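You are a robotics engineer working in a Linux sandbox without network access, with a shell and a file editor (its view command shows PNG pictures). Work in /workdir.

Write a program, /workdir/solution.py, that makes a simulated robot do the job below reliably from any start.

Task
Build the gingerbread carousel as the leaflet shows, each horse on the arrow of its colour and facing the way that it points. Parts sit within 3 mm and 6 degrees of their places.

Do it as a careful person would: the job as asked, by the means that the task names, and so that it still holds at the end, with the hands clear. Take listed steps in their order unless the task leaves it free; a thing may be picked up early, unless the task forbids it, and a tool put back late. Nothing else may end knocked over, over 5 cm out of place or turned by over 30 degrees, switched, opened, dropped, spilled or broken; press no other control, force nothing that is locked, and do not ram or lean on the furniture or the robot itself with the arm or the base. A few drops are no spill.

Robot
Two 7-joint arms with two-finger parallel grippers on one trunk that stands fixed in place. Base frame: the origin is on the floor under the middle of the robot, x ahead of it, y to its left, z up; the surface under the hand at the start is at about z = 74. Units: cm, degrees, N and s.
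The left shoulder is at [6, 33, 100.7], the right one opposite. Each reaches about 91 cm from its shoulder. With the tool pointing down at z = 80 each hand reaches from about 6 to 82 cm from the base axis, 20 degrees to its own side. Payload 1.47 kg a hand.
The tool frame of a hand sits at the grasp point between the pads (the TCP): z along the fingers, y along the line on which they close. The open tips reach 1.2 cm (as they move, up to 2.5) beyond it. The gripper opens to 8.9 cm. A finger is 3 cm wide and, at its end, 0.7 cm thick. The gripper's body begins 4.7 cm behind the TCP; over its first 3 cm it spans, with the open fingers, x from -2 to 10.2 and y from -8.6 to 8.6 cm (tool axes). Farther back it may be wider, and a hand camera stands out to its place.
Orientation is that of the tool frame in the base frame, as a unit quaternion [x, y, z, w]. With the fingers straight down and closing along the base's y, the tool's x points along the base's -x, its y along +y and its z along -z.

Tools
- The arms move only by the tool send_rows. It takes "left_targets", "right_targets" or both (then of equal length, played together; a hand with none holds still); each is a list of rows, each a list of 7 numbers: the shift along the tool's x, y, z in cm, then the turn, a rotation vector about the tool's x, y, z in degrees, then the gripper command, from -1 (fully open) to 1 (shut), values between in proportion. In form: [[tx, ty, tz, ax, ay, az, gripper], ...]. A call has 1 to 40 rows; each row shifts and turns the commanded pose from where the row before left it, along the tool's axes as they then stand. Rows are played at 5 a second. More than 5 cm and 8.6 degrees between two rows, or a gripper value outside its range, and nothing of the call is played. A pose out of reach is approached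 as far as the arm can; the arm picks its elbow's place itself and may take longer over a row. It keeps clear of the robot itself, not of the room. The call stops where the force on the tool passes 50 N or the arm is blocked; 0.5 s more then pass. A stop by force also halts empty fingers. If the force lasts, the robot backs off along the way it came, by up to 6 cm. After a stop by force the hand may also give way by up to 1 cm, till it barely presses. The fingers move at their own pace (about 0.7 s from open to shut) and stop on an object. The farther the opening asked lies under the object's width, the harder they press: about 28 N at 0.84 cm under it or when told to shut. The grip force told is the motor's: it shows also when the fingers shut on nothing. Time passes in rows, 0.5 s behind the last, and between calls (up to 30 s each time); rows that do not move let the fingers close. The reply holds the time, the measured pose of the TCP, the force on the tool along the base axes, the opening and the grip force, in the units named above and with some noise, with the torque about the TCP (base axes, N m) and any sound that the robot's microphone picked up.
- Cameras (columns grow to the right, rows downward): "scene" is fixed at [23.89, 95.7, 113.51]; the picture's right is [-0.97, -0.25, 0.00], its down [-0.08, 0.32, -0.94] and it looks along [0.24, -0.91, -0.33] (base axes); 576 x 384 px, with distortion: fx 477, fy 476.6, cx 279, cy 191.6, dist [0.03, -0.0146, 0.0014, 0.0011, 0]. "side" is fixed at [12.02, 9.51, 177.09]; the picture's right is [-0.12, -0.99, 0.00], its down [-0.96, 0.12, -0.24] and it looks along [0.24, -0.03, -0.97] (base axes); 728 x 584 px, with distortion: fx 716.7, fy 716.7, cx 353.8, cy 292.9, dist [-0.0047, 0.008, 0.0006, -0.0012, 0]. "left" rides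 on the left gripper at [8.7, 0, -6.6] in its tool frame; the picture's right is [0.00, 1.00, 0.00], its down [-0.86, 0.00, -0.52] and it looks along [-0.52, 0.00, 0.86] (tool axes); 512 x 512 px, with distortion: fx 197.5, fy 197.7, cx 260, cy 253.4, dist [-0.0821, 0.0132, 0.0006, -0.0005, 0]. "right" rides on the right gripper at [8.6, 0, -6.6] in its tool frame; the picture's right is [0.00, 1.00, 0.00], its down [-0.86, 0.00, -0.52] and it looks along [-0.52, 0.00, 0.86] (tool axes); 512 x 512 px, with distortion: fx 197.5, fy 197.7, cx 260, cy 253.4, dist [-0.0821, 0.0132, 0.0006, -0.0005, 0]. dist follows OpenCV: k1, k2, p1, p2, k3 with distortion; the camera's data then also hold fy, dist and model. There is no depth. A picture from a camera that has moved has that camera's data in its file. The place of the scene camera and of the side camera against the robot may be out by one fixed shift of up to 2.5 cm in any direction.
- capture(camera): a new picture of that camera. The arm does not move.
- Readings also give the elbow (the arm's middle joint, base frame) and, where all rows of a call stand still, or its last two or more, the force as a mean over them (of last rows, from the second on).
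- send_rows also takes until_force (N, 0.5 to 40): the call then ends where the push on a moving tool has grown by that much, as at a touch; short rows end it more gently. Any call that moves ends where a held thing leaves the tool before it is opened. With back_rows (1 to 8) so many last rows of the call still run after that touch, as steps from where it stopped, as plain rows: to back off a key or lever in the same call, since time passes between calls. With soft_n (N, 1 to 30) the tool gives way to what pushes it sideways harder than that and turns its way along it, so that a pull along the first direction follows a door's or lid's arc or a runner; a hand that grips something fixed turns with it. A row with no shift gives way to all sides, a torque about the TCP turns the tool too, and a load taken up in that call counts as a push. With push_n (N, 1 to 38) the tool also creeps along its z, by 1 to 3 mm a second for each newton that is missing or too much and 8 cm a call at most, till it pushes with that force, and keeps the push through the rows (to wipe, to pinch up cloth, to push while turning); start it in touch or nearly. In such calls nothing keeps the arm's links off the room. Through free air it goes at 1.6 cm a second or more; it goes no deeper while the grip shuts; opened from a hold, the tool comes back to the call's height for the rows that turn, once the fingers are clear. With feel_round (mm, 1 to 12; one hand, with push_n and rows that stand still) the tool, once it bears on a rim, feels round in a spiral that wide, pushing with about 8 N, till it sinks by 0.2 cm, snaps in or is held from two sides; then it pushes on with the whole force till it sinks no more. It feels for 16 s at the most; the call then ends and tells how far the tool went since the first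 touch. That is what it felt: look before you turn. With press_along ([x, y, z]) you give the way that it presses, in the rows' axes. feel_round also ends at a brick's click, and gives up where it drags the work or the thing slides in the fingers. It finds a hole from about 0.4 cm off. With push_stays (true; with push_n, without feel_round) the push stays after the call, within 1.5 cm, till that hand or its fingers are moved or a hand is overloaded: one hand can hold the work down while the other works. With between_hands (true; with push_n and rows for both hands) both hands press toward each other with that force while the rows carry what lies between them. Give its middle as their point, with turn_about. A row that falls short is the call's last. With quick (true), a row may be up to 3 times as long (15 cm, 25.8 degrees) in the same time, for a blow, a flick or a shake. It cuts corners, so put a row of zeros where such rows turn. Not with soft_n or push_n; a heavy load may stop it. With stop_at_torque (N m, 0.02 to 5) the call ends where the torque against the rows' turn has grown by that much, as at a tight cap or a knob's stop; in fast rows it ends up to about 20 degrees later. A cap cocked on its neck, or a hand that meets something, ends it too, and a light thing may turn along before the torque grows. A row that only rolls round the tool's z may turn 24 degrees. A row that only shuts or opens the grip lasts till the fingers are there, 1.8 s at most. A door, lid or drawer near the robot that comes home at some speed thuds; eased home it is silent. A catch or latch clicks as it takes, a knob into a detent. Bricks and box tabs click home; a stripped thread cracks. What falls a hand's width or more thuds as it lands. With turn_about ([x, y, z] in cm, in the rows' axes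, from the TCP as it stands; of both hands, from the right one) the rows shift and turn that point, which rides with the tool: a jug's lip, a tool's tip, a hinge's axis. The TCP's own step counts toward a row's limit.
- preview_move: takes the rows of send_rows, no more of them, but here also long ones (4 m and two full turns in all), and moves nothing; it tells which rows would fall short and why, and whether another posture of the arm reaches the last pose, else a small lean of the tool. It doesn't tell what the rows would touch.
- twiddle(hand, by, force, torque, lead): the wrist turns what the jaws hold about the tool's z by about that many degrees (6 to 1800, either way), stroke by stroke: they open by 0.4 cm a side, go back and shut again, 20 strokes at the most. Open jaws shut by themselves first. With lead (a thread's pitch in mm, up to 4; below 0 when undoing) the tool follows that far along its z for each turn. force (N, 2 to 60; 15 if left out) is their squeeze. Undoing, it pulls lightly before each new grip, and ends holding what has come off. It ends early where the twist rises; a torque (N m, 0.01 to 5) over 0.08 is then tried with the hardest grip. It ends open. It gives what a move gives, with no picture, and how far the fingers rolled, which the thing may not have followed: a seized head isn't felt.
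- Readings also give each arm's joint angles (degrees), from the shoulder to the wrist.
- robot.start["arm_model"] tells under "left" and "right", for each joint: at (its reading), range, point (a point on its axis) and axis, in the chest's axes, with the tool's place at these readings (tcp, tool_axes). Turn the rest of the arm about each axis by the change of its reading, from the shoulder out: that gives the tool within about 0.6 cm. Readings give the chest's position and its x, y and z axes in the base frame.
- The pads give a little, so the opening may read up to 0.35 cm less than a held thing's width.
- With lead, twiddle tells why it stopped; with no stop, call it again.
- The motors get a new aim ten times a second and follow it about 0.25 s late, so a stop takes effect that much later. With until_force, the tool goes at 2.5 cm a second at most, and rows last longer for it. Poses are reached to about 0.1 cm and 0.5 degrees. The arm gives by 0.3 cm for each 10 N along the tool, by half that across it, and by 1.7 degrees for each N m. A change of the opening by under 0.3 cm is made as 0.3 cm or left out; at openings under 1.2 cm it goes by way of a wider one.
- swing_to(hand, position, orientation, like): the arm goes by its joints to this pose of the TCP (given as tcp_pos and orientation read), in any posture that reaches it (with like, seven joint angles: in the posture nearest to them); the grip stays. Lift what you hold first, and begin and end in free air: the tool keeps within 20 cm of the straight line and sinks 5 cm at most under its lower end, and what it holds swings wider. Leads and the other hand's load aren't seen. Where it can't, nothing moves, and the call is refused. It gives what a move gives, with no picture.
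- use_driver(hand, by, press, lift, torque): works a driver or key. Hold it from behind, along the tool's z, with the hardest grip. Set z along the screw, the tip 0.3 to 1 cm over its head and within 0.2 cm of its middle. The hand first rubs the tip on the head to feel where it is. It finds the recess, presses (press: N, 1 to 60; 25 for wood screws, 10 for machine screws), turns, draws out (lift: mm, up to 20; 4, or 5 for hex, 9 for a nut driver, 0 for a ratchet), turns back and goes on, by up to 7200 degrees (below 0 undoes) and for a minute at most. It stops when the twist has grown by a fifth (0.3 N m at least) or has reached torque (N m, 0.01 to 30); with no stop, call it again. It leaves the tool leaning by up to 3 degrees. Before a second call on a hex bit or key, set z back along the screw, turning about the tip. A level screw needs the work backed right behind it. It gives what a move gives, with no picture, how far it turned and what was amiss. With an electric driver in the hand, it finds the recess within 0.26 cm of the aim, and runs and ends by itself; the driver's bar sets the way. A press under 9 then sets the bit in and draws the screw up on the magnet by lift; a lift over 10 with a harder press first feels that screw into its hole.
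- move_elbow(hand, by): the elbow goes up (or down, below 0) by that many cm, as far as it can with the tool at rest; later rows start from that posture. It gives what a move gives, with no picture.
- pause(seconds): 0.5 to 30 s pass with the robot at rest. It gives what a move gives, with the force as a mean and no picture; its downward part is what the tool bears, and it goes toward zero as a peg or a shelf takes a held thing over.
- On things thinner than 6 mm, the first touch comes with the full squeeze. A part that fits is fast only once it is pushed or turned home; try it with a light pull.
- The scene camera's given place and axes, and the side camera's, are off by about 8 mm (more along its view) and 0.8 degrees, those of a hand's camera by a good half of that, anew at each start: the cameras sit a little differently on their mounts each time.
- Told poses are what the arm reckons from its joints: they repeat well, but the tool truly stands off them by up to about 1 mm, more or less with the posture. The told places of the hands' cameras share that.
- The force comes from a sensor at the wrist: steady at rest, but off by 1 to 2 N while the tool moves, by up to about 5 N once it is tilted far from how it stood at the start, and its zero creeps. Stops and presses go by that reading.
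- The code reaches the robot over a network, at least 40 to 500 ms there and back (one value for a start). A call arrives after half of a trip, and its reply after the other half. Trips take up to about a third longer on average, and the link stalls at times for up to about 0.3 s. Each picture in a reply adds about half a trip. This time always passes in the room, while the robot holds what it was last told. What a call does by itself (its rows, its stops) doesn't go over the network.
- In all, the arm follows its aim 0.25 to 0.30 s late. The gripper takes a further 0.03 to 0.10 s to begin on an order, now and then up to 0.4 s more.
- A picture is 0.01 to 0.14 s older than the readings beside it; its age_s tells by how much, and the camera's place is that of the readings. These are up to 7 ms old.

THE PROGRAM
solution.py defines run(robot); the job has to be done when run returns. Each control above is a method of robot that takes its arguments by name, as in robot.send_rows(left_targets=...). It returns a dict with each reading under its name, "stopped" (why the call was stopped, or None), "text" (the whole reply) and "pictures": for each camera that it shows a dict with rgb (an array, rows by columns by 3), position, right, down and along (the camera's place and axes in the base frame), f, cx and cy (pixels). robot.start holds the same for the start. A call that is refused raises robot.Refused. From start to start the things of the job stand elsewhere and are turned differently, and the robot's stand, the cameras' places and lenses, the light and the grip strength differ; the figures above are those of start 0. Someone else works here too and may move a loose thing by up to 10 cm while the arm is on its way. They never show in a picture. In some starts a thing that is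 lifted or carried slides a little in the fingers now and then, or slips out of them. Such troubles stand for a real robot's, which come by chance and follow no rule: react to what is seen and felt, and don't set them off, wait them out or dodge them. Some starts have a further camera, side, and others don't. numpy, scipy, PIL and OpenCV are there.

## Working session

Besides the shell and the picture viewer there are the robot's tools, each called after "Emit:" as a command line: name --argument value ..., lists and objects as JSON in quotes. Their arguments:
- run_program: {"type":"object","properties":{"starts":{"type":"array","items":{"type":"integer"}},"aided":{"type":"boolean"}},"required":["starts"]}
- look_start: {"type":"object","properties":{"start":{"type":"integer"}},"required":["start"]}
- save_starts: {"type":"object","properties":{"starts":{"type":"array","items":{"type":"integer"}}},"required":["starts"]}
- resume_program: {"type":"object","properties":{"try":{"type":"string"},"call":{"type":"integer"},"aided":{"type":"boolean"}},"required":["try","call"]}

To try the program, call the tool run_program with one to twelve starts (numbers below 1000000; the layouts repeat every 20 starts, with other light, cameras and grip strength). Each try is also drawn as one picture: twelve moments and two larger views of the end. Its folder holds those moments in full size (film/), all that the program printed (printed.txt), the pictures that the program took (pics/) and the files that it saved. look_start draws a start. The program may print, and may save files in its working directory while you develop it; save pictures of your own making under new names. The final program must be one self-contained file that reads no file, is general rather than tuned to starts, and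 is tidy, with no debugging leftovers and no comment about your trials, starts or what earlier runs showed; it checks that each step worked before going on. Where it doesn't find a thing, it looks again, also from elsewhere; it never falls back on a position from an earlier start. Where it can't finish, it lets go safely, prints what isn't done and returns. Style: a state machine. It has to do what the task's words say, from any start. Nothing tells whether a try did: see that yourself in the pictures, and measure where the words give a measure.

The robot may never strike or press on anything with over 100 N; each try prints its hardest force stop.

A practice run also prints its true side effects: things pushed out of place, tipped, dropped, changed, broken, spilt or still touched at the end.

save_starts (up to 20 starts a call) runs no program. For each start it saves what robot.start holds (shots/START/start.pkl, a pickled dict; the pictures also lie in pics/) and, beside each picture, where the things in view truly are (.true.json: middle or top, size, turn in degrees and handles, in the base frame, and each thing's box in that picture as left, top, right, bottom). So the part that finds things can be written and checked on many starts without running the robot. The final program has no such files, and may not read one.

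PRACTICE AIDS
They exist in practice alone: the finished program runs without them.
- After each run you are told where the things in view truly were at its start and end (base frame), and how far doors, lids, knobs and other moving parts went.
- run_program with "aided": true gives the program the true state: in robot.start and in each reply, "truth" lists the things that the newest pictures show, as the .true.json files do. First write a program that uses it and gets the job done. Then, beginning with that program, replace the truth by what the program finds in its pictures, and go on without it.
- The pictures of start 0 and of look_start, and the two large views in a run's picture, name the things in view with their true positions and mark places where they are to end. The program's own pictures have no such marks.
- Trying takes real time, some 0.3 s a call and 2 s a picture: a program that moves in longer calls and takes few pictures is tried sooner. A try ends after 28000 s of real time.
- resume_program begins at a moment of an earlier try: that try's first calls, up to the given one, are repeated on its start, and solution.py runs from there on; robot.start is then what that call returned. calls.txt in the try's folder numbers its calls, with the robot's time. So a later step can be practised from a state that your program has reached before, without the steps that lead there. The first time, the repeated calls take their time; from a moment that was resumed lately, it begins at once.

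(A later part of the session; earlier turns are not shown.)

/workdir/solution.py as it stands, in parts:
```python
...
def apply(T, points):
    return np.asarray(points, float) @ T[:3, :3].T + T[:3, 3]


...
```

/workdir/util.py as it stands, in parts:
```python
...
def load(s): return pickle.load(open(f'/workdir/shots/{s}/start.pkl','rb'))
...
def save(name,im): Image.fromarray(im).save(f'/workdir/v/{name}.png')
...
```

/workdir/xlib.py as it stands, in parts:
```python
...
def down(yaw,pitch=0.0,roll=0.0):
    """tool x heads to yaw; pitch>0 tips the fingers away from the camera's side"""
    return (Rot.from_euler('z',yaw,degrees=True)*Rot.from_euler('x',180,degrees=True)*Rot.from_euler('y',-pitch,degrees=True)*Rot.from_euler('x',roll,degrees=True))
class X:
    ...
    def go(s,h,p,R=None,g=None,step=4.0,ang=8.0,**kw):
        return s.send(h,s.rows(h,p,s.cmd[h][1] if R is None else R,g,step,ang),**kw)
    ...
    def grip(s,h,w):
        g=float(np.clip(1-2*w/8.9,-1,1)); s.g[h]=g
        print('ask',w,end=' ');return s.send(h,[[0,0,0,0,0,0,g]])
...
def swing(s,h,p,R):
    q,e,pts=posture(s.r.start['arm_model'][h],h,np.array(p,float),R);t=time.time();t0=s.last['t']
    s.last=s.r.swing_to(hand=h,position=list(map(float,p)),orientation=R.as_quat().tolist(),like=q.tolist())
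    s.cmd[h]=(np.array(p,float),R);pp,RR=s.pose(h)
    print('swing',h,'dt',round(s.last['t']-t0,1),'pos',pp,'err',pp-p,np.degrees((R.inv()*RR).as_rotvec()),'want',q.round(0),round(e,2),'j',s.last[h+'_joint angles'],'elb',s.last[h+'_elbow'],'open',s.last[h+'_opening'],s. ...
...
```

```bash
cd /workdir; ls runs/00[5679]*/ | head -60; for r in runs/006_start2 runs/007_start3 runs/007_start4 runs/007_start5; do echo $r; cut -c1-220 $r/printed.txt | head -70; done
```

```text
runs/005_start0/:
calls.txt
film
film.png
log.pkl
pics
printed.txt
solution.py

runs/005_start1/:
calls.txt
film
film.png
log.pkl
pics
printed.txt
solution.py

runs/006_start2/:
calls.txt
film
film.png
pics
printed.txt
solution.py

runs/007_start3/:
calls.txt
film
film.png
pics
printed.txt
solution.py

runs/007_start4/:
calls.txt
film
film.png
pics
printed.txt
solution.py

runs/007_start5/:
calls.txt
film
film.png
pics
printed.txt
solution.py

runs/009_start7/:
calls.txt
film
film.png
log.pkl
pics
printed.txt
solution.py
trace.txt
runs/006_start2
ask 2.5 send right 1 {} t 1.5 pos [ 38.85  -4.83 105.22] err [-0.01 -0.02 -0.02] [-0.    0.11  0.11] F [-0.1, 0.1, -0.1] open 2.45 0.2 elb -32.42  []
swing right dt 4.2 pos [37.17 -8.96 93.98] err [-0.01 -0.02 -0.02] [-0.11 -0.   -0.01] want [  1. -16.  35. 135.  10.  58.  29.] 0.0 j [2.9, -15.1, 32.9, 134.8, 9.5, 58.4, 29.7] elb [2.51, -30.3, 130.11] open 2.45 None 3
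send right 2 {} t 6.7 pos [37.16 -8.91 88.48] err [-0.02  0.03 -0.02] [-0.11 -0.11 -0.12] F [0.2, 0.2, 0.3] open 2.45 0.1 elb -30.01  []
1.6 0 0.925:0.99/1.5/1.0s 0.900:0.99/0.0/1.1s 0.875:0.99/4.0/1.0s 0.850:0.99/27.8/1.2s 0.825:0.99/6.0/1.0s 0.800:0.99/15.2/1.3s 0.775:0.99/4.6/1.1s 0.750:0.99/6.0/1.1s 0.725:0.99/7.1/1.0s 0.700:0.99/7.2/1.0s 0.675:0.99/1
2.5 0 0.925:0.99/0.3/1.0s 0.900:0.99/1.6/1.7s 0.875:0.99/1.2/1.8s 0.850:0.99/4.9/1.0s 0.825:0.99/14.8/1.2s 0.800:0.99/4.7/1.0s 0.775:0.99/6.3/1.1s 0.750:0.99/7.9/1.1s 0.725:0.99/7.4/1.0s 0.700:0.99/7.6/1.0s 0.675:0.99/17
1.6 1 0.925:0.99/0.1/1.7s 0.900:0.99/0.5/1.6s 0.875:0.99/4.6/1.6s 0.850:0.99/28.2/1.8s 0.825:0.99/6.0/1.6s 0.800:0.99/14.5/1.8s 0.775:0.99/4.4/1.6s 0.750:0.99/6.4/1.7s 0.725:0.99/7.1/1.7s 0.700:0.99/7.1/1.6s 0.675:0.99/1
1.6 2 0.925:0.99/0.5/1.8s 0.900:0.99/1.3/1.8s 0.875:0.99/4.6/1.8s 0.850:0.99/27.8/1.8s 0.825:0.99/5.7/2.0s 0.800:0.99/14.7/2.3s 0.775:0.99/4.0/1.9s 0.750:0.99/6.8/2.0s 0.725:0.99/7.6/2.0s 0.700:0.99/7.1/2.0s 0.675:0.99/1
1.6 0 0.925:0.99/0.6/1.1s 0.900:0.99/24.2/1.1s 0.875:0.99/4.8/1.8s 0.850:0.99/28.2/1.3s 0.825:0.99/5.8/1.1s 0.800:0.99/15.3/1.2s 0.775:0.99/4.6/1.0s 0.750:0.99/6.5/1.0s 0.725:0.99/7.0/1.1s 0.700:0.99/7.6/1.1s 0.675:0.99/
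ask 2.5 send right 1 {} t 179.4 pos [37.16 -8.96 88.42] err [-0.02 -0.02 -0.08] [-0.11 -0.   -0.12] F [0.0, 0.0, 0.2] open 2.48 0.1 elb -30.01  []
send right 3 {} t 180.7 pos [37.16 -8.97 97.94] err [-0.02 -0.03 -0.06] [-0.11 -0.   -0.12] F [0.1, 0.2, -0.1] open 2.48 0.1 elb -30.59  []
runs/007_start3
ask 2.0 send right 1 {} t 1.6 pos [ 38.85  -5.25 107.28] err [ 0.01 -0.02  0.01] [0.   0.   0.11] F [-0.4, -0.1, -0.1] open 1.94 0.0 elb -32.49  []
swing right dt 4.4 pos [46.05 -0.42 92.03] err [-0.03  0.02  0.03] [ 0.11 -0.23 -0.15] want [ 39.  11.   0. 111.   0.  58.  40.] 0.0 j [34.8, 11.5, 4.6, 110.7, -0.8, 58.0, 40.3] elb [14.81, -26.4, 128.41] open 1.94 None 
ask 2.0 send right 1 {} t 7.0 pos [46.05 -0.42 92.04] err [-0.03  0.02  0.04] [ 0.11 -0.23 -0.27] F [0.0, 0.2, 0.2] open 1.94 0.1 elb -26.4  []
send right 1 {} t 7.9 pos [46.12 -0.47 88.07] err [ 0.04 -0.03  0.07] [ 0.11 -0.23 -0.15] F [-0.3, 0.2, 0.4] open 1.94 0.0 elb -25.3  []
send right 1 {} t 8.8 pos [46.07 -0.48 88.05] err [-0.01 -0.04  0.05] [ 0.11 -0.23 -0.27] F [-0.2, 0.1, 0.0] open 1.94 0.1 elb -25.3  []
send right 2 {} t 10.0 pos [46.12 -0.43 81.31] err [0.04 0.01 0.01] [ 0.11 -0.23 -0.27] F [-0.4, 0.0, 0.2] open 1.94 0.0 elb -23.4  []
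ask 2.0 send right 1 {} t 34.2 pos [46.1  -0.46 81.3 ] err [ 0.02 -0.02  0.  ] [ 0.11 -0.23 -0.27] F [-0.2, 0.1, -0.1] open 2.05 0.0 elb -23.4  []
send right 2 {} t 35.3 pos [46.04 -0.42 87.98] err [-0.04  0.02 -0.02] [ 0.11 -0.23 -0.27] F [-0.3, -0.2, -0.3] open 2.05 0.1 elb -25.28  []
send right 2 {} t 36.5 pos [45.99 -5.65 87.96] err [-0.02 -0.01 -0.04] [ 0.11 -0.12 -0.04] F [-0.3, 0.0, 0.1] open 2.05 0.1 elb -27.51  []
send right 2 {} t 37.6 pos [45.99 -5.62 81.29] err [-0.02  0.02 -0.01] [-0.   -0.23 -0.04] F [-0.3, 0.2, -0.3] open 2.05 0.1 elb -25.61  []
RES 0.80:4 0.79:0 0.78:3 0.77:4 0.76:4 0.75:5 0.74:4 0.73:4 0.72:4 0.71:4 0.70:5 0.69:5 0.68:5 0.67:4 0.66:5
RES 0.80:0 0.79:3 0.78:4 0.77:4 0.76:5 0.75:5 0.74:4 0.73:5 0.72:5 0.71:5 0.70:4 0.69:5 0.68:5 0.67:5 0.66:5
runs/007_start4
ask 2.0 send right 1 {} t 1.8 pos [ 36.11 -15.15 108.98] err [ 0.   -0.02  0.  ] [0. 0. 0.] F [-0.1, 0.1, 0.1] open 1.97 0.0 elb -41.6  []
swing right dt 4.3 pos [ 56.82 -14.69  91.94] err [ 0.02 -0.01 -0.06] [ 0.   -0.11 -0.03] want [ 20.  16.   0. 105.  -0.  59.  20.] 0.0 j [20.8, 15.9, -1.2, 104.8, 0.5, 59.4, 19.1] elb [18.2, -28.49, 127.4] open 1.97 Non
ask 2.0 send right 1 {} t 7.3 pos [ 56.79 -14.68  91.98] err [-0.01  0.   -0.02] [ 0.   -0.11 -0.03] F [-0.2, -0.2, 0.1] open 1.97 0.0 elb -28.5  []
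send right 1 {} t 8.7 pos [ 56.82 -14.67  87.95] err [ 0.02  0.01 -0.05] [ 0.   -0.11 -0.03] F [-0.1, -0.3, 0.1] open 1.97 0.2 elb -28.0  []
send right 1 {} t 9.9 pos [ 56.83 -14.67  88.  ] err [0.03 0.01 0.  ] [ 0.   -0.11 -0.03] F [0.0, -0.1, -0.1] open 1.97 0.1 elb -28.0  []
send right 2 {} t 11.3 pos [ 56.81 -14.65  81.39] err [0.01 0.03 0.09] [ 0.   -0.11 -0.03] F [0.1, 0.1, 0.5] open 1.97 0.1 elb -27.09  []
ask 2.0 send right 1 {} t 39.5 pos [ 56.76 -14.67  81.34] err [-0.04  0.01  0.04] [ 0.   -0.11 -0.03] F [0.1, 0.2, 0.0] open 2.04 0.1 elb -27.09  []
send right 2 {} t 40.9 pos [ 56.72 -14.69  87.96] err [-0.08 -0.01 -0.04] [ 0.   -0.11 -0.14] F [0.0, 0.0, -0.4] open 2.04 0.0 elb -28.1  []
send right 2 {} t 42.3 pos [ 56.79 -19.81  87.99] err [-0.04  0.07 -0.01] [ 0.11 -0.11 -0.14] F [-0.4, 0.5, -0.3] open 2.04 0.1 elb -29.5  []
send right 2 {} t 43.8 pos [ 56.76 -19.89  81.25] err [-0.07 -0.01 -0.05] [ 0.   -0.11 -0.03] F [0.2, 0.1, 0.0] open 2.04 0.1 elb -28.7  []
RES 0.80:3 0.79:0 0.78:2 0.77:4 0.76:4 0.75:4 0.74:4 0.73:4 0.72:4 0.71:4 0.70:4 0.69:4 0.68:4 0.67:5 0.66:5
RES 0.80:0 0.79:2 0.78:4 0.77:4 0.76:4 0.75:5 0.74:5 0.73:5 0.72:4 0.71:5 0.70:5 0.69:4 0.68:5 0.67:5 0.66:4
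runs/007_start5
ask 2.0 send right 1 {} t 1.5 pos [ 45.45  -8.77 104.41] err [ 0.01 -0.01  0.01] [0. 0. 0.] F [0.0, 0.0, 0.1] open 1.95 0.0 elb -31.02  []
swing right dt 4.3 pos [51.36 -7.25 92.01] err [ 0.02 -0.02  0.01] [-0.23 -0.23  0.07] want [ 30.  12.   0. 110.  -0.  58.  30.] 0.0 j [29.5, 12.5, 0.1, 109.3, -0.1, 58.5, 30.3] elb [15.99, -27.31, 128.2] open 1.95 None 
ask 2.0 send right 1 {} t 6.6 pos [51.34 -7.24 92.  ] err [-0.   -0.01  0.  ] [-0.12 -0.23  0.07] F [0.1, -0.2, -0.2] open 1.95 0.2 elb -27.31  []
send right 1 {} t 7.6 pos [51.34 -7.24 88.01] err [-0.   -0.01  0.01] [ 0.   -0.    0.07] F [0.0, 0.0, 0.0] open 1.95 0.0 elb -26.7  []
send right 1 {} t 8.4 pos [51.34 -7.24 88.03] err [-0.   -0.01  0.03] [0.   0.11 0.07] F [-0.1, 0.0, -0.1] open 1.95 0.0 elb -26.7  []
send right 2 {} t 9.3 pos [51.39 -7.2  81.31] err [0.05 0.03 0.01] [ 0.   -0.    0.07] F [-0.1, 0.0, 0.2] open 1.95 0.0 elb -25.31  []
ask 2.0 send right 1 {} t 30.7 pos [51.35 -7.23 81.28] err [ 0.01 -0.   -0.02] [ 0.   -0.    0.07] F [-0.4, 0.0, 0.0] open 2.04 0.1 elb -25.31  []
send right 2 {} t 31.7 pos [51.31 -7.25 88.02] err [-0.03 -0.02  0.02] [0.   0.11 0.07] F [-0.3, -0.1, -0.3] open 2.04 0.0 elb -26.81  []
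send right 2 {} t 32.9 pos [ 51.27 -12.44  88.04] err [-0.03 -0.01  0.04] [0.   0.11 0.07] F [-0.2, 0.1, -0.1] open 2.04 0.0 elb -28.5  []
send right 2 {} t 33.8 pos [ 51.3  -12.38  81.31] err [0.   0.05 0.01] [-0.11  0.    0.07] F [-0.2, 0.2, 0.1] open 2.04 0.1 elb -27.11  []
RES 0.80:2 0.79:4 0.78:4 0.77:3 0.76:4 0.75:3 0.74:4 0.73:4 0.72:4 0.71:4 0.70:3 0.69:4 0.68:4 0.67:4 0.66:3
RES 0.80:0 0.79:2 0.78:3 0.77:3 0.76:4 0.75:4 0.74:4 0.73:3 0.72:3 0.71:4 0.70:4 0.69:4 0.68:4 0.67:4 0.66:4
```

```bash
cd /workdir; cat e6.py; grep -n "o0\.\|o1\.[0-3]" runs/009_start7/trace.txt | cut -c1-150 | awk 'NR%6==1' | head -30
```

```text
def run(robot):
    x=X(robot)
    T=x.r.start['truth']; B=np.array(T[0]['centre']); 
    g=[t for t in T if t['name'].startswith('green')][0]['centre']; c=[t for t in T if t['name'].startswith('wafer')][0]['centre']
    a=np.arctan2(c[1]-g[1],c[0]-g[0])-np.arctan2(54.9,-17.5)
    def W(dx,dy): return (B+Rot.from_euler('z',a).apply([dx,dy,0]))[:2]
    D=down(np.degrees(a)); h='right'
    G=lambda w,d=0:[[0,0,d,0,0,0,1-2*w/8.9]]
    def S(rows):
        r=x.r.send_rows(right_targets=rows); x.last=r; return r
    def seq(w,wide):
        r=S(G(wide)+G(w))
        return '%.2f:%.0f%s'%(w,r['right_grip_force'],'X' if 'crash' in r['text'] else '')
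    import builtins; pr=builtins.print; out=[]
    x.grip('right',2.0)
    x.swing('right',[*W(3,-17.6),92],D)
    k=0
    def goto(k):
        x.grip('right',2.0); p=x.cmd['right'][0]; x.go('right',[p[0],p[1],88]); x.go('right',[*W(3,-17.6-5.2*k),88]); x.go('right',[*W(3,-17.6-5.2*k),81.3])
    goto(0)
    for rep in range(2):
        o=[]
        for w in np.arange(0.80,0.655,-0.01):
            o.append(seq(w,2.0))
            if 'X' in o[-1]:
                k+=1
                if k==5: break
                goto(k)
        out.append(' '.join(o))
        k+=1
        if k>=5 or rep: break
        goto(k)
    print('\n'.join('RES '+o for o in out))
13:#18 t31.5 [horse] send_rows right 1  [51.28, -12.86, 81.74] F[0.0, 0.0, 0.0] o0.9 g3.2  
22:#25 t45.2 [horse] send_rows right 7  [46.19, -1.4, 85.57] F[0.2, -0.3, -0.1] o0.9 g2.0  
32:#33 t62.2 [horse] send_rows right 8  [46.07, -1.37, 85.68] F[0.1, -0.3, -0.1] o0.9 g2.6  
42:#41 t77.2 [horse] send_rows right 8  [46.26, -1.46, 85.6] F[0.2, -0.3, 0.0] o0.83 g2.9  
52:#49 t91.9 [horse] send_rows right 8  [46.17, -1.48, 85.83] F[-0.3, -0.4, -0.3] o0.83 g2.0  
62:#57 t108.9 [horse] send_rows right 8  [46.13, -1.43, 85.69] F[0.2, -0.9, -0.3] o0.83 g2.4  
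78:#71 t129.6 [stick] send_rows right 5  [50.67, -2.66, 90.27] F[0.1, -0.2, 0.0] o0.99 g7.4  
88:#79 t144.7 [stick] send_rows right 7  [50.47, -2.58, 90.21] F[-0.2, -0.4, -0.1] o0.99 g6.4  
98:#87 t157.8 [stick] send_rows right 4  [50.49, -2.51, 90.25] F[0.0, -0.1, -0.2] o0.99 g6.4  
108:#95 t170.7 [stick] send_rows right 3  [50.34, -2.48, 90.21] F[-0.1, -0.1, -0.2] o0.99 g6.9  
118:#103 t185.7 [stick] send_rows right 7  [50.56, -2.7, 90.24] F[-0.1, 0.0, -0.1] o0.96 g7.1  
128:#111 t198.1 [stick] send_rows right 3  [50.59, -2.56, 90.27] F[-0.2, -0.5, -0.5] o0.96 g6.8  
```

```bash
cd /workdir; grep "^[12]\.[56] " runs/006_start2/printed.txt; cat e5.py; grep -n "grip\|hold\|81\.\|3\.[0-9]" e8.py | head -20; tail -25 runs/010_start0/calls.txt | cut -c1-200; sed -n 38,44p runs/010_start0/calls.txt | cut -c1-300
```

```text
1.6 0 0.925:0.99/1.5/1.0s 0.900:0.99/0.0/1.1s 0.875:0.99/4.0/1.0s 0.850:0.99/27.8/1.2s 0.825:0.99/6.0/1.0s 0.800:0.99/15.2/1.3s 0.775:0.99/4.6/1.1s 0.750:0.99/6.0/1.1s 0.725:0.99/7.1/1.0s 0.700:0.99/7.2/1.0s 0.675:0.99/16.9/1.0s 0.650:0.99/8.9/1.1s 0.625:0.99/17.9/1.1s 0.600:0.99/17.5/1.0s
2.5 0 0.925:0.99/0.3/1.0s 0.900:0.99/1.6/1.7s 0.875:0.99/1.2/1.8s 0.850:0.99/4.9/1.0s 0.825:0.99/14.8/1.2s 0.800:0.99/4.7/1.0s 0.775:0.99/6.3/1.1s 0.750:0.99/7.9/1.1s 0.725:0.99/7.4/1.0s 0.700:0.99/7.6/1.0s 0.675:0.99/17.7/1.6s 0.650:0.99/9.5/1.0s 0.625:0.99/17.0/1.6s 0.600:0.99/17.6/1.1s
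1.6 1 0.925:0.99/0.1/1.7s 0.900:0.99/0.5/1.6s 0.875:0.99/4.6/1.6s 0.850:0.99/28.2/1.8s 0.825:0.99/6.0/1.6s 0.800:0.99/14.5/1.8s 0.775:0.99/4.4/1.6s 0.750:0.99/6.4/1.7s 0.725:0.99/7.1/1.7s 0.700:0.99/7.1/1.6s 0.675:0.99/17.7/1.6s 0.650:0.99/9.9/1.6s 0.625:0.99/17.0/1.7s 0.600:0.99/17.9/1.7s
1.6 2 0.925:0.99/0.5/1.8s 0.900:0.99/1.3/1.8s 0.875:0.99/4.6/1.8s 0.850:0.99/27.8/1.8s 0.825:0.99/5.7/2.0s 0.800:0.99/14.7/2.3s 0.775:0.99/4.0/1.9s 0.750:0.99/6.8/2.0s 0.725:0.99/7.6/2.0s 0.700:0.99/7.1/2.0s 0.675:0.99/17.2/2.1s 0.650:0.99/9.5/2.0s 0.625:0.99/17.2/1.8s 0.600:0.99/17.9/2.0s
1.6 0 0.925:0.99/0.6/1.1s 0.900:0.99/24.2/1.1s 0.875:0.99/4.8/1.8s 0.850:0.99/28.2/1.3s 0.825:0.99/5.8/1.1s 0.800:0.99/15.3/1.2s 0.775:0.99/4.6/1.0s 0.750:0.99/6.5/1.0s 0.725:0.99/7.0/1.1s 0.700:0.99/7.6/1.1s 0.675:0.99/17.3/1.1s 0.650:0.99/9.1/1.0s 0.625:0.99/16.9/1.0s 0.600:0.99/17.9/1.1s
def run(robot):
    x=X(robot)
    T=x.r.start['truth']; B=np.array(T[0]['centre']); 
    g=[t for t in T if t['name'].startswith('green')][0]['centre']; c=[t for t in T if t['name'].startswith('wafer')][0]['centre']
    a=np.arctan2(c[1]-g[1],c[0]-g[0])-np.arctan2(54.9,-17.5)
    def W(dx,dy): return (B+Rot.from_euler('z',a).apply([dx,dy,0]))[:2]
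    D=down(np.degrees(a)); h='right'
    G=lambda w,d=0:[[0,0,d,0,0,0,1-2*w/8.9]]
    def S(rows):
        r=x.r.send_rows(right_targets=rows); x.last=r; return r
    def seq(w,wide,mode):
        S(G(wide)); t=x.last['t']
        if mode==0: r=S(G(w))
        if mode==1: r=S(G(w,0.01)+G(w,-0.01)+G(w,0.01)+G(w,-0.01))
        if mode==2: r=S(G(1.25)*3+G(w)*3)
        return '%.3f:%.2f/%.1f/%.1fs'%(w,r['right_opening'],r['right_grip_force'],r['t']-t)
    x.grip('right',2.5)
    x.swing('right',[*W(-11.5,-21.6),94],D); x.go('right',[*W(-11.5,-21.6),88.5]);
    for wide,mode in [(1.6,0),(2.5,0),(1.6,1),(1.6,2),(1.6,0)]:
        print(wide,mode,' '.join(seq(w,wide,mode) for w in np.arange(0.925,0.59,-0.025)))
    x.grip('right',2.5); x.go('right',[*W(-11.5,-21.6),98])
17:    def pick(model,G,sunk,hold,top,opening,ask,yaw,slack,lift):
21:        P=f.pose; A.move((pointing_down(P[:3,3]+[0,0,top+3],yaw),1),(pointing_down(P[:3,3]+[0,0,hold],yaw),1.))
22:        A.grip(ask); grasp=inverse(A.tool)@P; r.say('grasp',unstep(grasp)[:3])
45:        A.grip(2.2); A.move((raised(A.aim,13),2)); placed.append((model,raised(S,-1.6)))
115 239.8 s swing_to
116 240.1 s capture
117 243.0 s swing_to
118 245.0 s swing_to
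119 245.3 s capture
120 247.8 s swing_to
121 248.1 s capture
122 252.2 s swing_to
123 252.5 s capture
124 255.1 s swing_to
125 255.3 s capture
126 259.6 s swing_to
127 261.7 s swing_to
128 262.0 s capture
129 264.3 s swing_to
130 264.6 s capture
131 270.9 s swing_to
132 271.1 s capture
133 273.5 s swing_to
134 273.8 s capture
135 278.2 s swing_to
136 280.2 s swing_to
137 280.5 s capture
138 283.1 s swing_to
139 283.4 s capture
38 94.3 s capture
39 95.9 s send_rows
40 98.1 s send_rows
41 99.5 s send_rows
42 104.0 s send_rows
43 105.9 s send_rows
44 106.2 s capture
```

```bash
cd /workdir; cat xlib.py | head -70; cat > e9.py <<'E'
def run(robot):
    x=X(robot); import builtins
    T=x.r.start['truth']; B=np.array(T[0]['centre']); 
    g=[t for t in T if t['name'].startswith('green')][0]['centre']; c=[t for t in T if t['name'].startswith('wafer')][0]['centre']
    a=np.arctan2(c[1]-g[1],c[0]-g[0])-np.arctan2(54.9,-17.5)
    def W(dx,dy): return (B+Rot.from_euler('z',a).apply([dx,dy,0]))[:2]
    D=down(np.degrees(a)); h='right'
    G=lambda w,d=0:[[0,0,d,0,0,0,1-2*w/8.9]]
    out=[]
    def S(rows):
        r=x.r.send_rows(right_targets=rows); x.last=r; return r
    def seq(w,wide,mode=0):
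        if mode==0: S(G(wide)); t=x.last['t']; r=S(G(w))
        if mode==1: t=x.last['t']; r=S(G(wide)+G(w))
        return '%.1f>%.3f:%.2f/%.1f/%.1fs'%(wide,w,r['right_opening'],r['right_grip_force'],r['t']-t)
    x.grip('right',2.5)
    x.swing('right',[*W(-11.5,-21.6),96],D)
    out.append('air '+' '.join(seq(w,2.0,1) for w in np.arange(0.9,0.54,-0.025)))
    x.grip('right',2.5); x.go('right',[*W(-11.5,-21.6),86.8])
    rng=np.random.default_rng(0)
    asks=np.arange(0.9,0.59,-0.025)
    for wide,mode in [(2.0,0),(2.0,1),(2.0,1)]:
        res={w:seq(w,wide,mode) for w in rng.permutation(asks)}
        out.append(f'stick mode {mode} '+' '.join(res[w] for w in asks))
    for off in (0.1,0.2,0.3,-0.15):
        x.grip('right',2.0); x.go('right',[*W(-11.5,-21.6+off),86.8])
        out.append(f'off {off} '+' '.join(seq(w,2.0,m) for w in (0.8,0.75,0.7) for m in (0,1)))
    x.grip('right',2.5); x.go('right',[*W(-11.5,-21.6),98])
    open('res.txt','w').write('\n'.join(out))
E
sed 's/print(/(lambda *a,**k:0)(/' xlib.py | cat - e9.py > solution.py
```

```text
import pickle, time
import numpy as np
from scipy.spatial.transform import Rotation as Rot
np.set_printoptions(precision=2,suppress=True,linewidth=200)
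def down(yaw,pitch=0.0,roll=0.0):
    """tool x heads to yaw; pitch>0 tips the fingers away from the camera's side"""
    return (Rot.from_euler('z',yaw,degrees=True)*Rot.from_euler('x',180,degrees=True)*Rot.from_euler('y',-pitch,degrees=True)*Rot.from_euler('x',roll,degrees=True))
class X:
    def __init__(s,robot):
        s.r=robot; s.last=robot.start; s.log=[]
        s.g={h:(-1.0 if robot.start[h+'_opening']>8 else 1.0) for h in('left','right')}
        s.cmd={h:s.pose(h) for h in('left','right')}
    def pose(s,h): return np.array(s.last[h+'_tcp_pos']),Rot.from_quat(s.last[h+'_orientation'])
    def rows(s,h,p1,R1,g=None,step=4.0,ang=8.0):
        p0,R0=s.cmd[h]; p1=np.array(p1,float)
        g=s.g[h] if g is None else g
        rv=(R0.inv()*R1).as_rotvec()
        n=int(max(1,np.ceil(np.linalg.norm(p1-p0)/step),np.ceil(np.degrees(np.linalg.norm(rv))/ang)))
        out=[]
        for k in range(n):
            Rk=R0*Rot.from_rotvec(rv*k/n)
            out.append([*map(float,Rk.inv().apply((p1-p0)/n)),*map(float,np.degrees(rv/n)),float(g)])
        s.cmd[h]=(p1,R1); s.g[h]=g
        return out
    def send(s,h,rows,**kw):
        t=time.time()
        for i in range(0,len(rows),40):
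            s.last=s.r.send_rows(**{h+'_targets':rows[i:i+40]},**kw)
        p,R=s.pose(h)
        print('send',h,len(rows),kw,'t',s.last['t'],'pos',p,'err',p-s.cmd[h][0],np.degrees((s.cmd[h][1].inv()*R).as_rotvec()),'F',s.last[h+'_force'],'open',s.last[h+'_opening'],s.last[h+'_grip_force'],'elb',s.last[h+'_elbow'][1],(s.last['stopped'] or '')[:70],[l for l in s.last['text'].split('\n') if 'sound' in l or 'heard' in l])
        if s.last['stopped'] or np.linalg.norm(p-s.cmd[h][0])>0.5 or (s.cmd[h][1].inv()*R).magnitude()>0.03: s.cmd[h]=(p,R)
        return s.last
    def go(s,h,p,R=None,g=None,step=4.0,ang=8.0,**kw):
        return s.send(h,s.rows(h,p,s.cmd[h][1] if R is None else R,g,step,ang),**kw)
    def snap(s,cam,tag=''):
        r=s.r.capture(camera=cam); 
        p=dict(r['pictures'][cam]); p['tag']=tag; p['cam']=cam; p['read']={k:v for k,v in s.last.items() if k not in('pictures',)}; p['truth']=r.get('truth')
        s.log.append(p); return p
    def dump(s): pickle.dump(s.log,open('log.pkl','wb'))
    def grip(s,h,w):
        g=float(np.clip(1-2*w/8.9,-1,1)); s.g[h]=g
        print('ask',w,end=' ');return s.send(h,[[0,0,0,0,0,0,g]])
    def look(s,h,target,yaw,pitch,dist,off=0,tag=''):
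        """camera at dist from target, seen off degrees above the picture's middle"""
        R=down(yaw,pitch); a=np.radians(31.2-off)
        d=R.apply([-np.sin(a),0,np.cos(a)])
        s.go(h,np.array(target)-d*dist-R.apply([8.7,0,-6.6]),R)
        return s.snap(h,tag)
from scipy.optimize import least_squares
def chain(m,q):
    R=np.eye(3);t=np.zeros(3);pts=[]
    ax=np.array(m['axis']);ax/=np.linalg.norm(ax,axis=1,keepdims=True)
    rs=Rot.from_rotvec(ax*np.radians(np.array(q)-m['at'])[:,None]).as_matrix()
    for pt,r in zip(np.array(m['point']),rs):
        pts.append(R@pt+t); t=t+R@(pt-r@pt); R=R@r
    pts.append(R@m['tcp']+t)
    return np.array(pts)+[0,0,100.7],R@np.array(m['tool_axes']).T
def posture(m,h,p,R):
    sg=1 if h=='right' else -1
    head=np.degrees(np.arctan2(p[1]+33*sg,p[0]-6)); yaw=np.degrees(np.arctan2(*R.apply([1,0,0])[1::-1]))
    w=lambda a:(a+180)%360-180
    q0=np.array([sg*head,0,0,115,0,65,np.clip(sg*w(head-yaw),-165,165)])
    lo,hi=np.array(m['range']).T+[[4],[-4]]; lo[0],hi[0]=-85,85
    def f(q):
        pts,Rq=chain(m,q)
        return np.r_[pts[-1]-p,30*(R.inv()*Rot.from_matrix(Rq)).as_rotvec(),.002*(q[0]-sg*head),.002*q[2],.15*max(0,-30-pts[3,1])]
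    s=least_squares(f,np.clip(q0,lo+1,hi-1),bounds=(lo,hi))
    return s.x,np.linalg.norm(s.fun[:6]),chain(m,s.x)[0]
def swing(s,h,p,R):
    q,e,pts=posture(s.r.start['arm_model'][h],h,np.array(p,float),R);t=time.time();t0=s.last['t']
```

Emit:
run_program --starts '[0]' --aided true

```text
start 0: the program ran to its end; ended at 170 s after 117 calls; force stops 0; side effects: none; picture: runs/011_start0/film.png
truly, at the start (base frame, cm): gingerbread base middle [48.2, 13.0, 76.9], turned -90.0 degrees; pink gingerbread horse middle [51.2, -20.2, 79.0], turned 180.0 degrees; blue gingerbread horse middle [51.2, -4.6, 79.0], turned 0.0 degrees; green gingerbread horse middle [51.2, -25.4, 79.0], turned 0.0 degrees; yellow gingerbread horse middle [51.2, -9.8, 79.0], turned 180.0 degrees; purple gingerbread horse middle [51.2, -15.0, 79.0], turned 0.0 degrees; wafer column middle [33.7, 29.5, 80.8], turned -90.0 degrees; candy stick middle [36.7, -8.6, 82.6], turned -90.0 degrees; gumdrop middle [31.5, 23.4, 76.5], turned -90.0 degrees; candy stick middle [36.7, -13.2, 82.6], turned -90.0 degrees; gumdrop middle [31.5, 18.2, 76.5], turned -90.0 degrees; candy stick middle [36.7, -17.8, 82.6], turned -90.0 degrees; gumdrop middle [31.5, 13.0, 76.5], turned -90.0 degrees; candy stick middle [36.7, -22.4, 82.6], turned -90.0 degrees; gumdrop middle [31.5, 7.8, 76.5], turned -90.0 degrees; candy stick middle [36.7, -27.0, 82.6], turned -90.0 degrees
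truly, at the end (base frame, cm): gingerbread base middle [48.2, 13.0, 76.9], turned -90.0 degrees; pink gingerbread horse middle [51.2, -20.2, 79.0], turned 180.0 degrees; blue gingerbread horse middle [51.2, -4.6, 79.0], turned 0.0 degrees; green gingerbread horse middle [51.2, -25.4, 79.0], turned 0.0 degrees; yellow gingerbread horse middle [51.2, -9.8, 79.0], turned 180.0 degrees; purple gingerbread horse middle [51.2, -15.0, 79.0], turned 0.0 degrees; wafer column middle [33.7, 29.5, 80.8], turned -90.0 degrees; candy stick middle [36.7, -8.6, 82.6], turned -92.0 degrees; gumdrop middle [31.5, 23.4, 76.5], turned -90.0 degrees; candy stick middle [36.7, -13.2, 82.6], turned -90.0 degrees; gumdrop middle [31.5, 18.2, 76.5], turned -90.0 degrees; candy stick middle [36.7, -17.8, 82.6], turned -90.0 degrees; gumdrop middle [31.5, 13.0, 76.5], turned -90.0 degrees; candy stick middle [36.7, -22.4, 82.6], turned -90.0 degrees; gumdrop middle [31.5, 7.8, 76.5], turned -90.0 degrees; candy stick middle [36.7, -27.0, 82.6], turned -90.0 degrees
```

```bash
cd /workdir; cat runs/011*/res.txt
```

```text
air 2.0>0.900:0.96/0.1/1.6s 2.0>0.875:0.92/0.0/1.6s 2.0>0.850:0.79/0.1/1.6s 2.0>0.825:0.84/0.0/1.9s 2.0>0.800:0.89/0.1/1.6s 2.0>0.775:0.79/0.0/1.6s 2.0>0.750:0.76/0.1/1.6s 2.0>0.725:0.76/0.0/1.6s 2.0>0.700:0.72/0.0/1.6s 2.0>0.675:0.60/0.1/1.7s 2.0>0.650:0.65/0.1/1.6s 2.0>0.625:0.68/0.0/1.6s 2.0>0.600:0.55/0.0/1.6s 2.0>0.575:0.53/0.0/1.8s 2.0>0.550:0.48/0.0/1.7s
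stick mode 0 2.0>0.900:1.00/3.8/1.2s 2.0>0.875:1.00/3.0/1.3s 2.0>0.850:1.00/4.5/1.3s 2.0>0.825:1.00/14.2/1.4s 2.0>0.800:1.00/14.6/1.5s 2.0>0.775:1.00/4.8/1.2s 2.0>0.750:1.00/4.4/1.2s 2.0>0.725:1.00/6.4/1.2s 2.0>0.700:1.00/8.1/1.2s 2.0>0.675:1.00/16.9/1.2s 2.0>0.650:1.00/16.5/1.2s 2.0>0.625:1.00/9.3/1.3s 2.0>0.600:1.00/10.8/1.2s
stick mode 1 2.0>0.900:1.00/14.0/1.7s 2.0>0.875:1.00/3.1/1.6s 2.0>0.850:1.00/27.6/1.9s 2.0>0.825:1.00/5.4/1.8s 2.0>0.800:1.00/4.7/1.6s 2.0>0.775:1.00/15.8/1.8s 2.0>0.750:1.00/6.2/1.6s 2.0>0.725:1.00/5.9/1.7s 2.0>0.700:1.00/16.0/1.6s 2.0>0.675:1.00/9.2/1.6s 2.0>0.650:1.00/16.2/1.6s 2.0>0.625:1.00/16.8/1.6s 2.0>0.600:1.00/17.8/1.4s
stick mode 1 2.0>0.900:1.00/2.4/1.6s 2.0>0.875:1.00/5.1/1.7s 2.0>0.850:1.00/2.7/1.7s 2.0>0.825:1.00/5.3/1.6s 2.0>0.800:1.00/15.6/1.8s 2.0>0.775:1.00/6.3/1.7s 2.0>0.750:1.00/4.7/1.6s 2.0>0.725:1.00/8.2/1.6s 2.0>0.700:1.00/16.1/1.6s 2.0>0.675:1.00/9.4/1.6s 2.0>0.650:1.00/8.7/1.7s 2.0>0.625:1.00/17.4/1.6s 2.0>0.600:1.00/17.2/1.6s
off 0.1 2.0>0.800:1.00/5.4/1.3s 2.0>0.800:1.00/14.6/1.8s 2.0>0.750:1.00/4.3/1.2s 2.0>0.750:1.00/6.0/1.7s 2.0>0.700:1.00/6.5/1.2s 2.0>0.700:1.00/7.0/1.6s
off 0.2 2.0>0.800:1.00/15.1/1.4s 2.0>0.800:1.00/4.4/2.2s 2.0>0.750:1.00/6.0/1.2s 2.0>0.750:1.00/7.3/1.6s 2.0>0.700:1.00/6.5/1.4s 2.0>0.700:1.00/7.2/1.6s
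off 0.3 2.0>0.800:1.00/13.0/1.2s 2.0>0.800:1.03/3.9/1.8s 2.0>0.750:1.03/5.2/1.2s 2.0>0.750:1.00/6.2/1.8s 2.0>0.700:1.03/6.6/1.4s 2.0>0.700:1.03/6.9/1.7s
off -0.15 2.0>0.800:1.00/6.7/1.2s 2.0>0.800:1.00/14.8/1.6s 2.0>0.750:1.00/4.8/1.2s 2.0>0.750:1.00/6.8/1.7s 2.0>0.700:1.00/7.2/1.2s 2.0>0.700:1.00/7.2/1.6s
```

```bash
cd /workdir; cat > e9.py <<'E'
def run(robot):
    x=X(robot)
    T=x.r.start['truth']; B=np.array(T[0]['centre']); 
    g=[t for t in T if t['name'].startswith('green')][0]['centre']; c=[t for t in T if t['name'].startswith('wafer')][0]['centre']
    a=np.arctan2(c[1]-g[1],c[0]-g[0])-np.arctan2(54.9,-17.5)
    def W(dx,dy): return (B+Rot.from_euler('z',a).apply([dx,dy,0]))[:2]
    D=down(np.degrees(a)); h='right'
    G=lambda w,d=0:[[0,0,d,0,0,0,1-2*w/8.9]]
    out=[]
    def S(rows):
        r=x.r.send_rows(right_targets=rows); x.last=r; return r
    def seq(w,wide,mode=0):
        if mode==0: S(G(wide)); t=x.last['t']; r=S(G(w))
        if mode==1: t=x.last['t']; r=S(G(wide)+G(w))
        return '%.3f:%.2f/%.1f%s'%(w,r['right_opening'],r['right_grip_force'],'X' if 'crash' in r['text'] else '')
    x.grip('right',2.0)
    x.swing('right',[*W(3,-17.6),92],D)
    k=0
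    def at(z,dx,dy): x.grip('right',2.0); x.go('right',[*W(3+dx,-17.6-5.2*k+dy),z])
    at(81.3,0,0)
    for z,dx,dy,mode in [(81.3,0,0,1),(81.3,0,0,0),(81.6,0,0,0),(81.6,0,0.12,0),(81.6,0,-0.12,0),(81.3,0,0.12,0),(80.5,0,0,0),(82.4,0,0,0),(81.3,0,0.25,0),(79.5,0,0,0)]:
        at(z,dx,dy); o=[]
        for w in (0.76,0.74,0.72,0.70,0.78,0.70):
            o.append(seq(w,2.0,mode))
            if 'X' in o[-1]:
                x.grip('right',2.0); p=x.cmd['right'][0]; x.go('right',[p[0],p[1],88]); k+=1
                if k==5: break
                at(88,0,0); at(z,dx,dy)
        out.append(f'horse {k} z {z} dx {dx} dy {dy} mode {mode} '+' '.join(o))
        if k==5: break
    x.grip('right',2.5)
    open('res.txt','w').write('\n'.join(out))
E
sed 's/print(/(lambda *a,**k:0)(/' xlib.py | cat - e9.py > solution.py
```

```text
(no output)
```

Emit:
run_program --starts '[0]' --aided true

```text
start 0: the program ran to its end; ended at 188 s after 151 calls; force stops 0; side effects: horse blue broken; horse yellow broken; picture: runs/012_start0/film.png
truly, at the start (base frame, cm): gingerbread base middle [48.2, 13.0, 76.9], turned -90.0 degrees; pink gingerbread horse middle [51.2, -20.2, 79.0], turned 180.0 degrees; blue gingerbread horse middle [51.2, -4.6, 79.0], turned 0.0 degrees; green gingerbread horse middle [51.2, -25.4, 79.0], turned 0.0 degrees; yellow gingerbread horse middle [51.2, -9.8, 79.0], turned 180.0 degrees; purple gingerbread horse middle [51.2, -15.0, 79.0], turned 0.0 degrees; wafer column middle [33.7, 29.5, 80.8], turned -90.0 degrees; candy stick middle [36.7, -8.6, 82.6], turned -90.0 degrees; gumdrop middle [31.5, 23.4, 76.5], turned -90.0 degrees; candy stick middle [36.7, -13.2, 82.6], turned -90.0 degrees; gumdrop middle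 [31.5, 18.2, 76.5], turned -90.0 degrees; candy stick middle [36.7, -17.8, 82.6], turned -90.0 degrees; gumdrop middle [31.5, 13.0, 76.5], turned -90.0 degrees; candy stick middle [36.7, -22.4, 82.6], turned -90.0 degrees; gumdrop middle [31.5, 7.8, 76.5], turned -90.0 degrees; candy stick middle [36.7, -27.0, 82.6], turned -90.0 degrees
truly, at the end (base frame, cm): gingerbread base middle [48.2, 13.0, 76.9], turned -90.0 degrees; pink gingerbread horse middle [51.2, -20.2, 79.0], turned -180.0 degrees; blue gingerbread horse middle [-775.0, 425.0, -5997.0], turned 0.0 degrees; green gingerbread horse middle [51.2, -25.4, 79.0], turned 0.0 degrees; yellow gingerbread horse middle [-775.0, 625.0, -5997.0], turned 180.0 degrees; purple gingerbread horse middle [51.2, -14.9, 79.0], turned 0.0 degrees; wafer column middle [33.7, 29.5, 80.8], turned -90.0 degrees; candy stick middle [36.7, -8.6, 82.6], turned -90.0 degrees; gumdrop middle [31.5, 23.4, 76.5], turned -90.0 degrees; candy stick middle [36.7, -13.2, 82.6], turned -90.0 degrees; gumdrop middle [31.5, 18.2, 76.5], turned -90.0 degrees; candy stick middle [36.7, -17.8, 82.6], turned -90.0 degrees; gumdrop middle [31.5, 13.0, 76.5], turned -90.0 degrees; candy stick middle [36.7, -22.4, 82.6], turned -90.0 degrees; gumdrop middle [31.5, 7.8, 76.5], turned -90.0 degrees; candy stick middle [36.7, -27.0, 82.6], turned -90.0 degrees
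```

```bash
cd /workdir; cat runs/012*/res.txt
```

```text
horse 1 z 81.3 dx 0 dy 0 mode 1 0.760:0.89/3.1 0.740:0.89/4.0 0.720:0.89/4.0 0.700:0.89/4.2 0.780:0.89/0.0 0.700:1.03/19.0X
horse 1 z 81.3 dx 0 dy 0 mode 0 0.760:0.89/4.3 0.740:0.89/4.2 0.720:0.89/4.4 0.700:0.89/4.6 0.780:0.89/0.4 0.700:0.89/2.6
horse 1 z 81.6 dx 0 dy 0 mode 0 0.760:0.89/4.2 0.740:0.89/4.6 0.720:0.89/3.9 0.700:0.89/4.5 0.780:0.89/4.3 0.700:0.89/4.7
horse 1 z 81.6 dx 0 dy 0.12 mode 0 0.760:0.89/4.6 0.740:0.89/4.6 0.720:0.89/3.5 0.700:0.89/4.5 0.780:0.89/3.9 0.700:0.89/3.7
horse 1 z 81.6 dx 0 dy -0.12 mode 0 0.760:0.89/3.9 0.740:0.89/4.5 0.720:0.89/3.8 0.700:0.89/4.2 0.780:0.89/3.9 0.700:0.89/4.8
horse 1 z 81.3 dx 0 dy 0.12 mode 0 0.760:0.89/4.5 0.740:0.89/4.4 0.720:0.89/4.4 0.700:0.89/4.6 0.780:0.89/4.3 0.700:0.89/4.0
horse 1 z 80.5 dx 0 dy 0 mode 0 0.760:0.84/3.5 0.740:0.84/4.9 0.720:0.84/5.1 0.700:0.84/5.7 0.780:0.84/0.8 0.700:0.84/3.8
horse 2 z 82.4 dx 0 dy 0 mode 0 0.760:0.89/18.9 0.740:0.89/5.5 0.720:0.89/3.2 0.700:0.92/19.7X 0.780:0.89/18.3 0.700:0.89/5.9
horse 2 z 81.3 dx 0 dy 0.25 mode 0 0.760:0.89/3.5 0.740:0.89/3.4 0.720:0.89/3.5 0.700:0.89/3.2 0.780:0.89/3.7 0.700:0.89/4.0
horse 2 z 79.5 dx 0 dy 0 mode 0 0.760:0.84/13.8 0.740:0.84/2.8 0.720:0.84/19.3 0.700:0.84/2.1 0.780:0.84/0.0 0.700:0.84/3.8
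```

```bash
cd /workdir; cat > e9.py <<'E'
def run(robot):
    x=X(robot)
    T=x.r.start['truth']; B=np.array(T[0]['centre']); 
    g=[t for t in T if t['name'].startswith('green')][0]['centre']; c=[t for t in T if t['name'].startswith('wafer')][0]['centre']
    a=np.arctan2(c[1]-g[1],c[0]-g[0])-np.arctan2(54.9,-17.5)
    def W(dx,dy): return (B+Rot.from_euler('z',a).apply([dx,dy,0]))[:2]
    D=down(np.degrees(a))
    G=lambda w,d=0:[[0,0,d,0,0,0,1-2*w/8.9]]
    out=[]
    def S(w):
        t=x.last['t']; r=x.r.send_rows(right_targets=G(w),left_targets=G(w+3.0)); x.last=r
        return [w,r['right_opening'],r['right_grip_force'],r['left_opening'],r['left_grip_force'],r['t']-t,float('crash' in r['text'])]
    x.grip('right',2.5); x.grip('left',5.5)
    x.swing('right',[*W(-11.5,-21.6),96],D); x.go('right',[*W(-11.5,-21.6),86.8])
    x.swing('left',[*W(.5,30),92],D); x.go('left',[*W(.5,30),78.9])
    rng=np.random.default_rng(0)
    for k in range(220):
        out.append(S(rng.uniform(1.25,2.3))+S(rng.uniform(.6,.97)))
        if k==0: open('text.txt','w').write(x.last['text'])
    np.save('res.npy',np.array(out))
E
sed 's/print(/(lambda *a,**k:0)(/' xlib.py | cat - e9.py > solution.py
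```

```text
(no output)
```

Emit:
run_program --starts '[0]' --aided true

```text
start 0: the program ran to its end; ended at 581 s after 446 calls; force stops 0; side effects: candy pole0 is still touched; ginger roof is still touched; picture: runs/013_start0/film.png
truly, at the start (base frame, cm): gingerbread base middle [48.2, 13.0, 76.9], turned -90.0 degrees; pink gingerbread horse middle [51.2, -20.2, 79.0], turned 180.0 degrees; blue gingerbread horse middle [51.2, -4.6, 79.0], turned 0.0 degrees; green gingerbread horse middle [51.2, -25.4, 79.0], turned 0.0 degrees; yellow gingerbread horse middle [51.2, -9.8, 79.0], turned 180.0 degrees; purple gingerbread horse middle [51.2, -15.0, 79.0], turned 0.0 degrees; wafer column middle [33.7, 29.5, 80.8], turned -90.0 degrees; candy stick middle [36.7, -8.6, 82.6], turned -90.0 degrees; gumdrop middle [31.5, 23.4, 76.5], turned -90.0 degrees; candy stick middle [36.7, -13.2, 82.6], turned -90.0 degrees; gumdrop middle [31.5, 18.2, 76.5], turned -90.0 degrees; candy stick middle [36.7, -17.8, 82.6], turned -90.0 degrees; gumdrop middle [31.5, 13.0, 76.5], turned -90.0 degrees; candy stick middle [36.7, -22.4, 82.6], turned -90.0 degrees; gumdrop middle [31.5, 7.8, 76.5], turned -90.0 degrees; candy stick middle [36.7, -27.0, 82.6], turned -90.0 degrees
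truly, at the end (base frame, cm): gingerbread base middle [48.2, 13.0, 76.9], turned -90.0 degrees; pink gingerbread horse middle [51.2, -20.2, 79.0], turned 180.0 degrees; blue gingerbread horse middle [51.2, -4.6, 79.0], turned 0.0 degrees; green gingerbread horse middle [51.2, -25.4, 79.0], turned 0.0 degrees; yellow gingerbread horse middle [51.2, -9.8, 79.0], turned 180.0 degrees; purple gingerbread horse middle [51.2, -15.0, 79.0], turned 0.0 degrees; wafer column middle [33.7, 29.5, 80.8], turned -90.0 degrees; candy stick middle [36.7, -8.7, 82.6], turned -92.0 degrees; gumdrop middle [31.5, 23.4, 76.5], turned -90.0 degrees; candy stick middle [36.7, -13.2, 82.6], turned -90.0 degrees; gumdrop middle [31.5, 18.2, 76.5], turned -90.0 degrees; candy stick middle [36.7, -17.8, 82.6], turned -90.0 degrees; gumdrop middle [31.5, 13.0, 76.5], turned -90.0 degrees; candy stick middle [36.7, -22.4, 82.6], turned -90.0 degrees; gumdrop middle [31.5, 7.8, 76.5], turned -90.0 degrees; candy stick middle [36.7, -27.0, 82.6], turned -90.0 degrees
```

```bash
cd /workdir; cat runs/013*/text.txt; python -c "import matplotlib; print(matplotlib.__version__)"; python -c "
import numpy as np
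np.set_printoptions(precision=2,suppress=True,linewidth=200)
r=np.load('runs/013_start0/res.npy'); print(r[:12]); print(np.nonzero(r[:,13]))"
```

```text
t: 17.3
left_tcp_pos: [48.72, 42.96, 78.94]
left_orientation: [1.0, 0.002, 0.0, -0.002]
left_force: [0.0, 0.4, 0.2]
left_mean force: [0.07, 0.13, 0.15]
left_wrist_torque: [0.02, 0.0, -0.04]
left_opening: 3.89
left_grip_force: 5.2
left_joint angles: [-25.6, 12.3, 12.3, 135.3, -5.1, 32.7, -9.1]
left_elbow: [16.62, 36.89, 128.2]
right_tcp_pos: [36.67, -8.59, 86.77]
right_orientation: [1.0, 0.001, -0.001, -0.002]
right_force: [-0.1, 0.1, -0.2]
right_mean force: [-0.19, 0.05, -0.05]
right_wrist_torque: [-0.02, -0.02, -0.01]
right_opening: 1.0
right_grip_force: 5.4
right_joint angles: [3.5, -7.6, 34.7, 141.6, 6.5, 44.8, 33.3]
right_elbow: [6.21, -30.0, 130.32]
left joints allow a turn about the tool's z of: [200.0, -190.0]
right joints allow a turn about the tool's z of: [180.0, -210.0]
chest position: [-0.01, -0.01, 100.7]
chest axes: [[1.0, 0.0, 0.0], [0.0, 1.0, 0.0], [0.0, 0.0, 1.0]][[ 1.92  1.88  0.1   4.88  0.1   1.3   0.    0.7   1.    5.4   3.89  5.2   1.2   0.  ]
 [ 1.29  1.24  0.1   4.28  0.1   1.8   0.    0.61  1.   16.4   3.84  7.3   1.2   0.  ]
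 [ 2.1   2.08  0.2   5.12  0.    1.3   0.    0.94  1.    0.4   3.96  1.    1.2   0.  ]
 [ 1.89  1.88  0.1   4.84  0.1   1.2   0.    0.87  1.    4.1   3.96  2.2   1.2   0.  ]
 [ 1.82  1.84  0.    4.84  0.1   1.2   0.    0.95  1.    1.5   3.96  1.2   1.2   0.  ]
 [ 2.11  2.08  0.    5.08  0.    1.3   0.    0.6   1.    9.9   3.84  8.1   1.2   0.  ]
 [ 2.15  2.11  0.    5.12  0.    1.2   0.    0.61  1.   17.7   3.84  5.6   1.8   0.  ]
 [ 2.02  1.99  0.    5.04  0.    1.2   0.    0.66  1.    9.8   3.89  6.6   1.2   0.  ]
 [ 2.16  2.11  0.    5.16  0.1   1.2   0.    0.8   1.    3.2   3.92  4.6   1.2   0.  ]
 [ 1.56  1.56  0.1   4.6   0.    1.3   0.    0.76  1.    5.6   3.92  3.6   1.2   0.  ]
 [ 1.28  1.24  0.1   4.32  0.    1.    0.    0.65  1.   17.4   3.84  6.6   1.3   0.  ]
 [ 1.95  1.99  0.    4.92  0.1   1.2   0.    0.84  1.    4.4   3.92  2.8   1.2   0.  ]]
(array([], dtype=int64),)Traceback (most recent call last):
  File "<string>", line 1, in <module>
    import matplotlib; print(matplotlib.__version__)
    ^^^^^^^^^^^^^^^^^
ModuleNotFoundError: No module named 'matplotlib'
```

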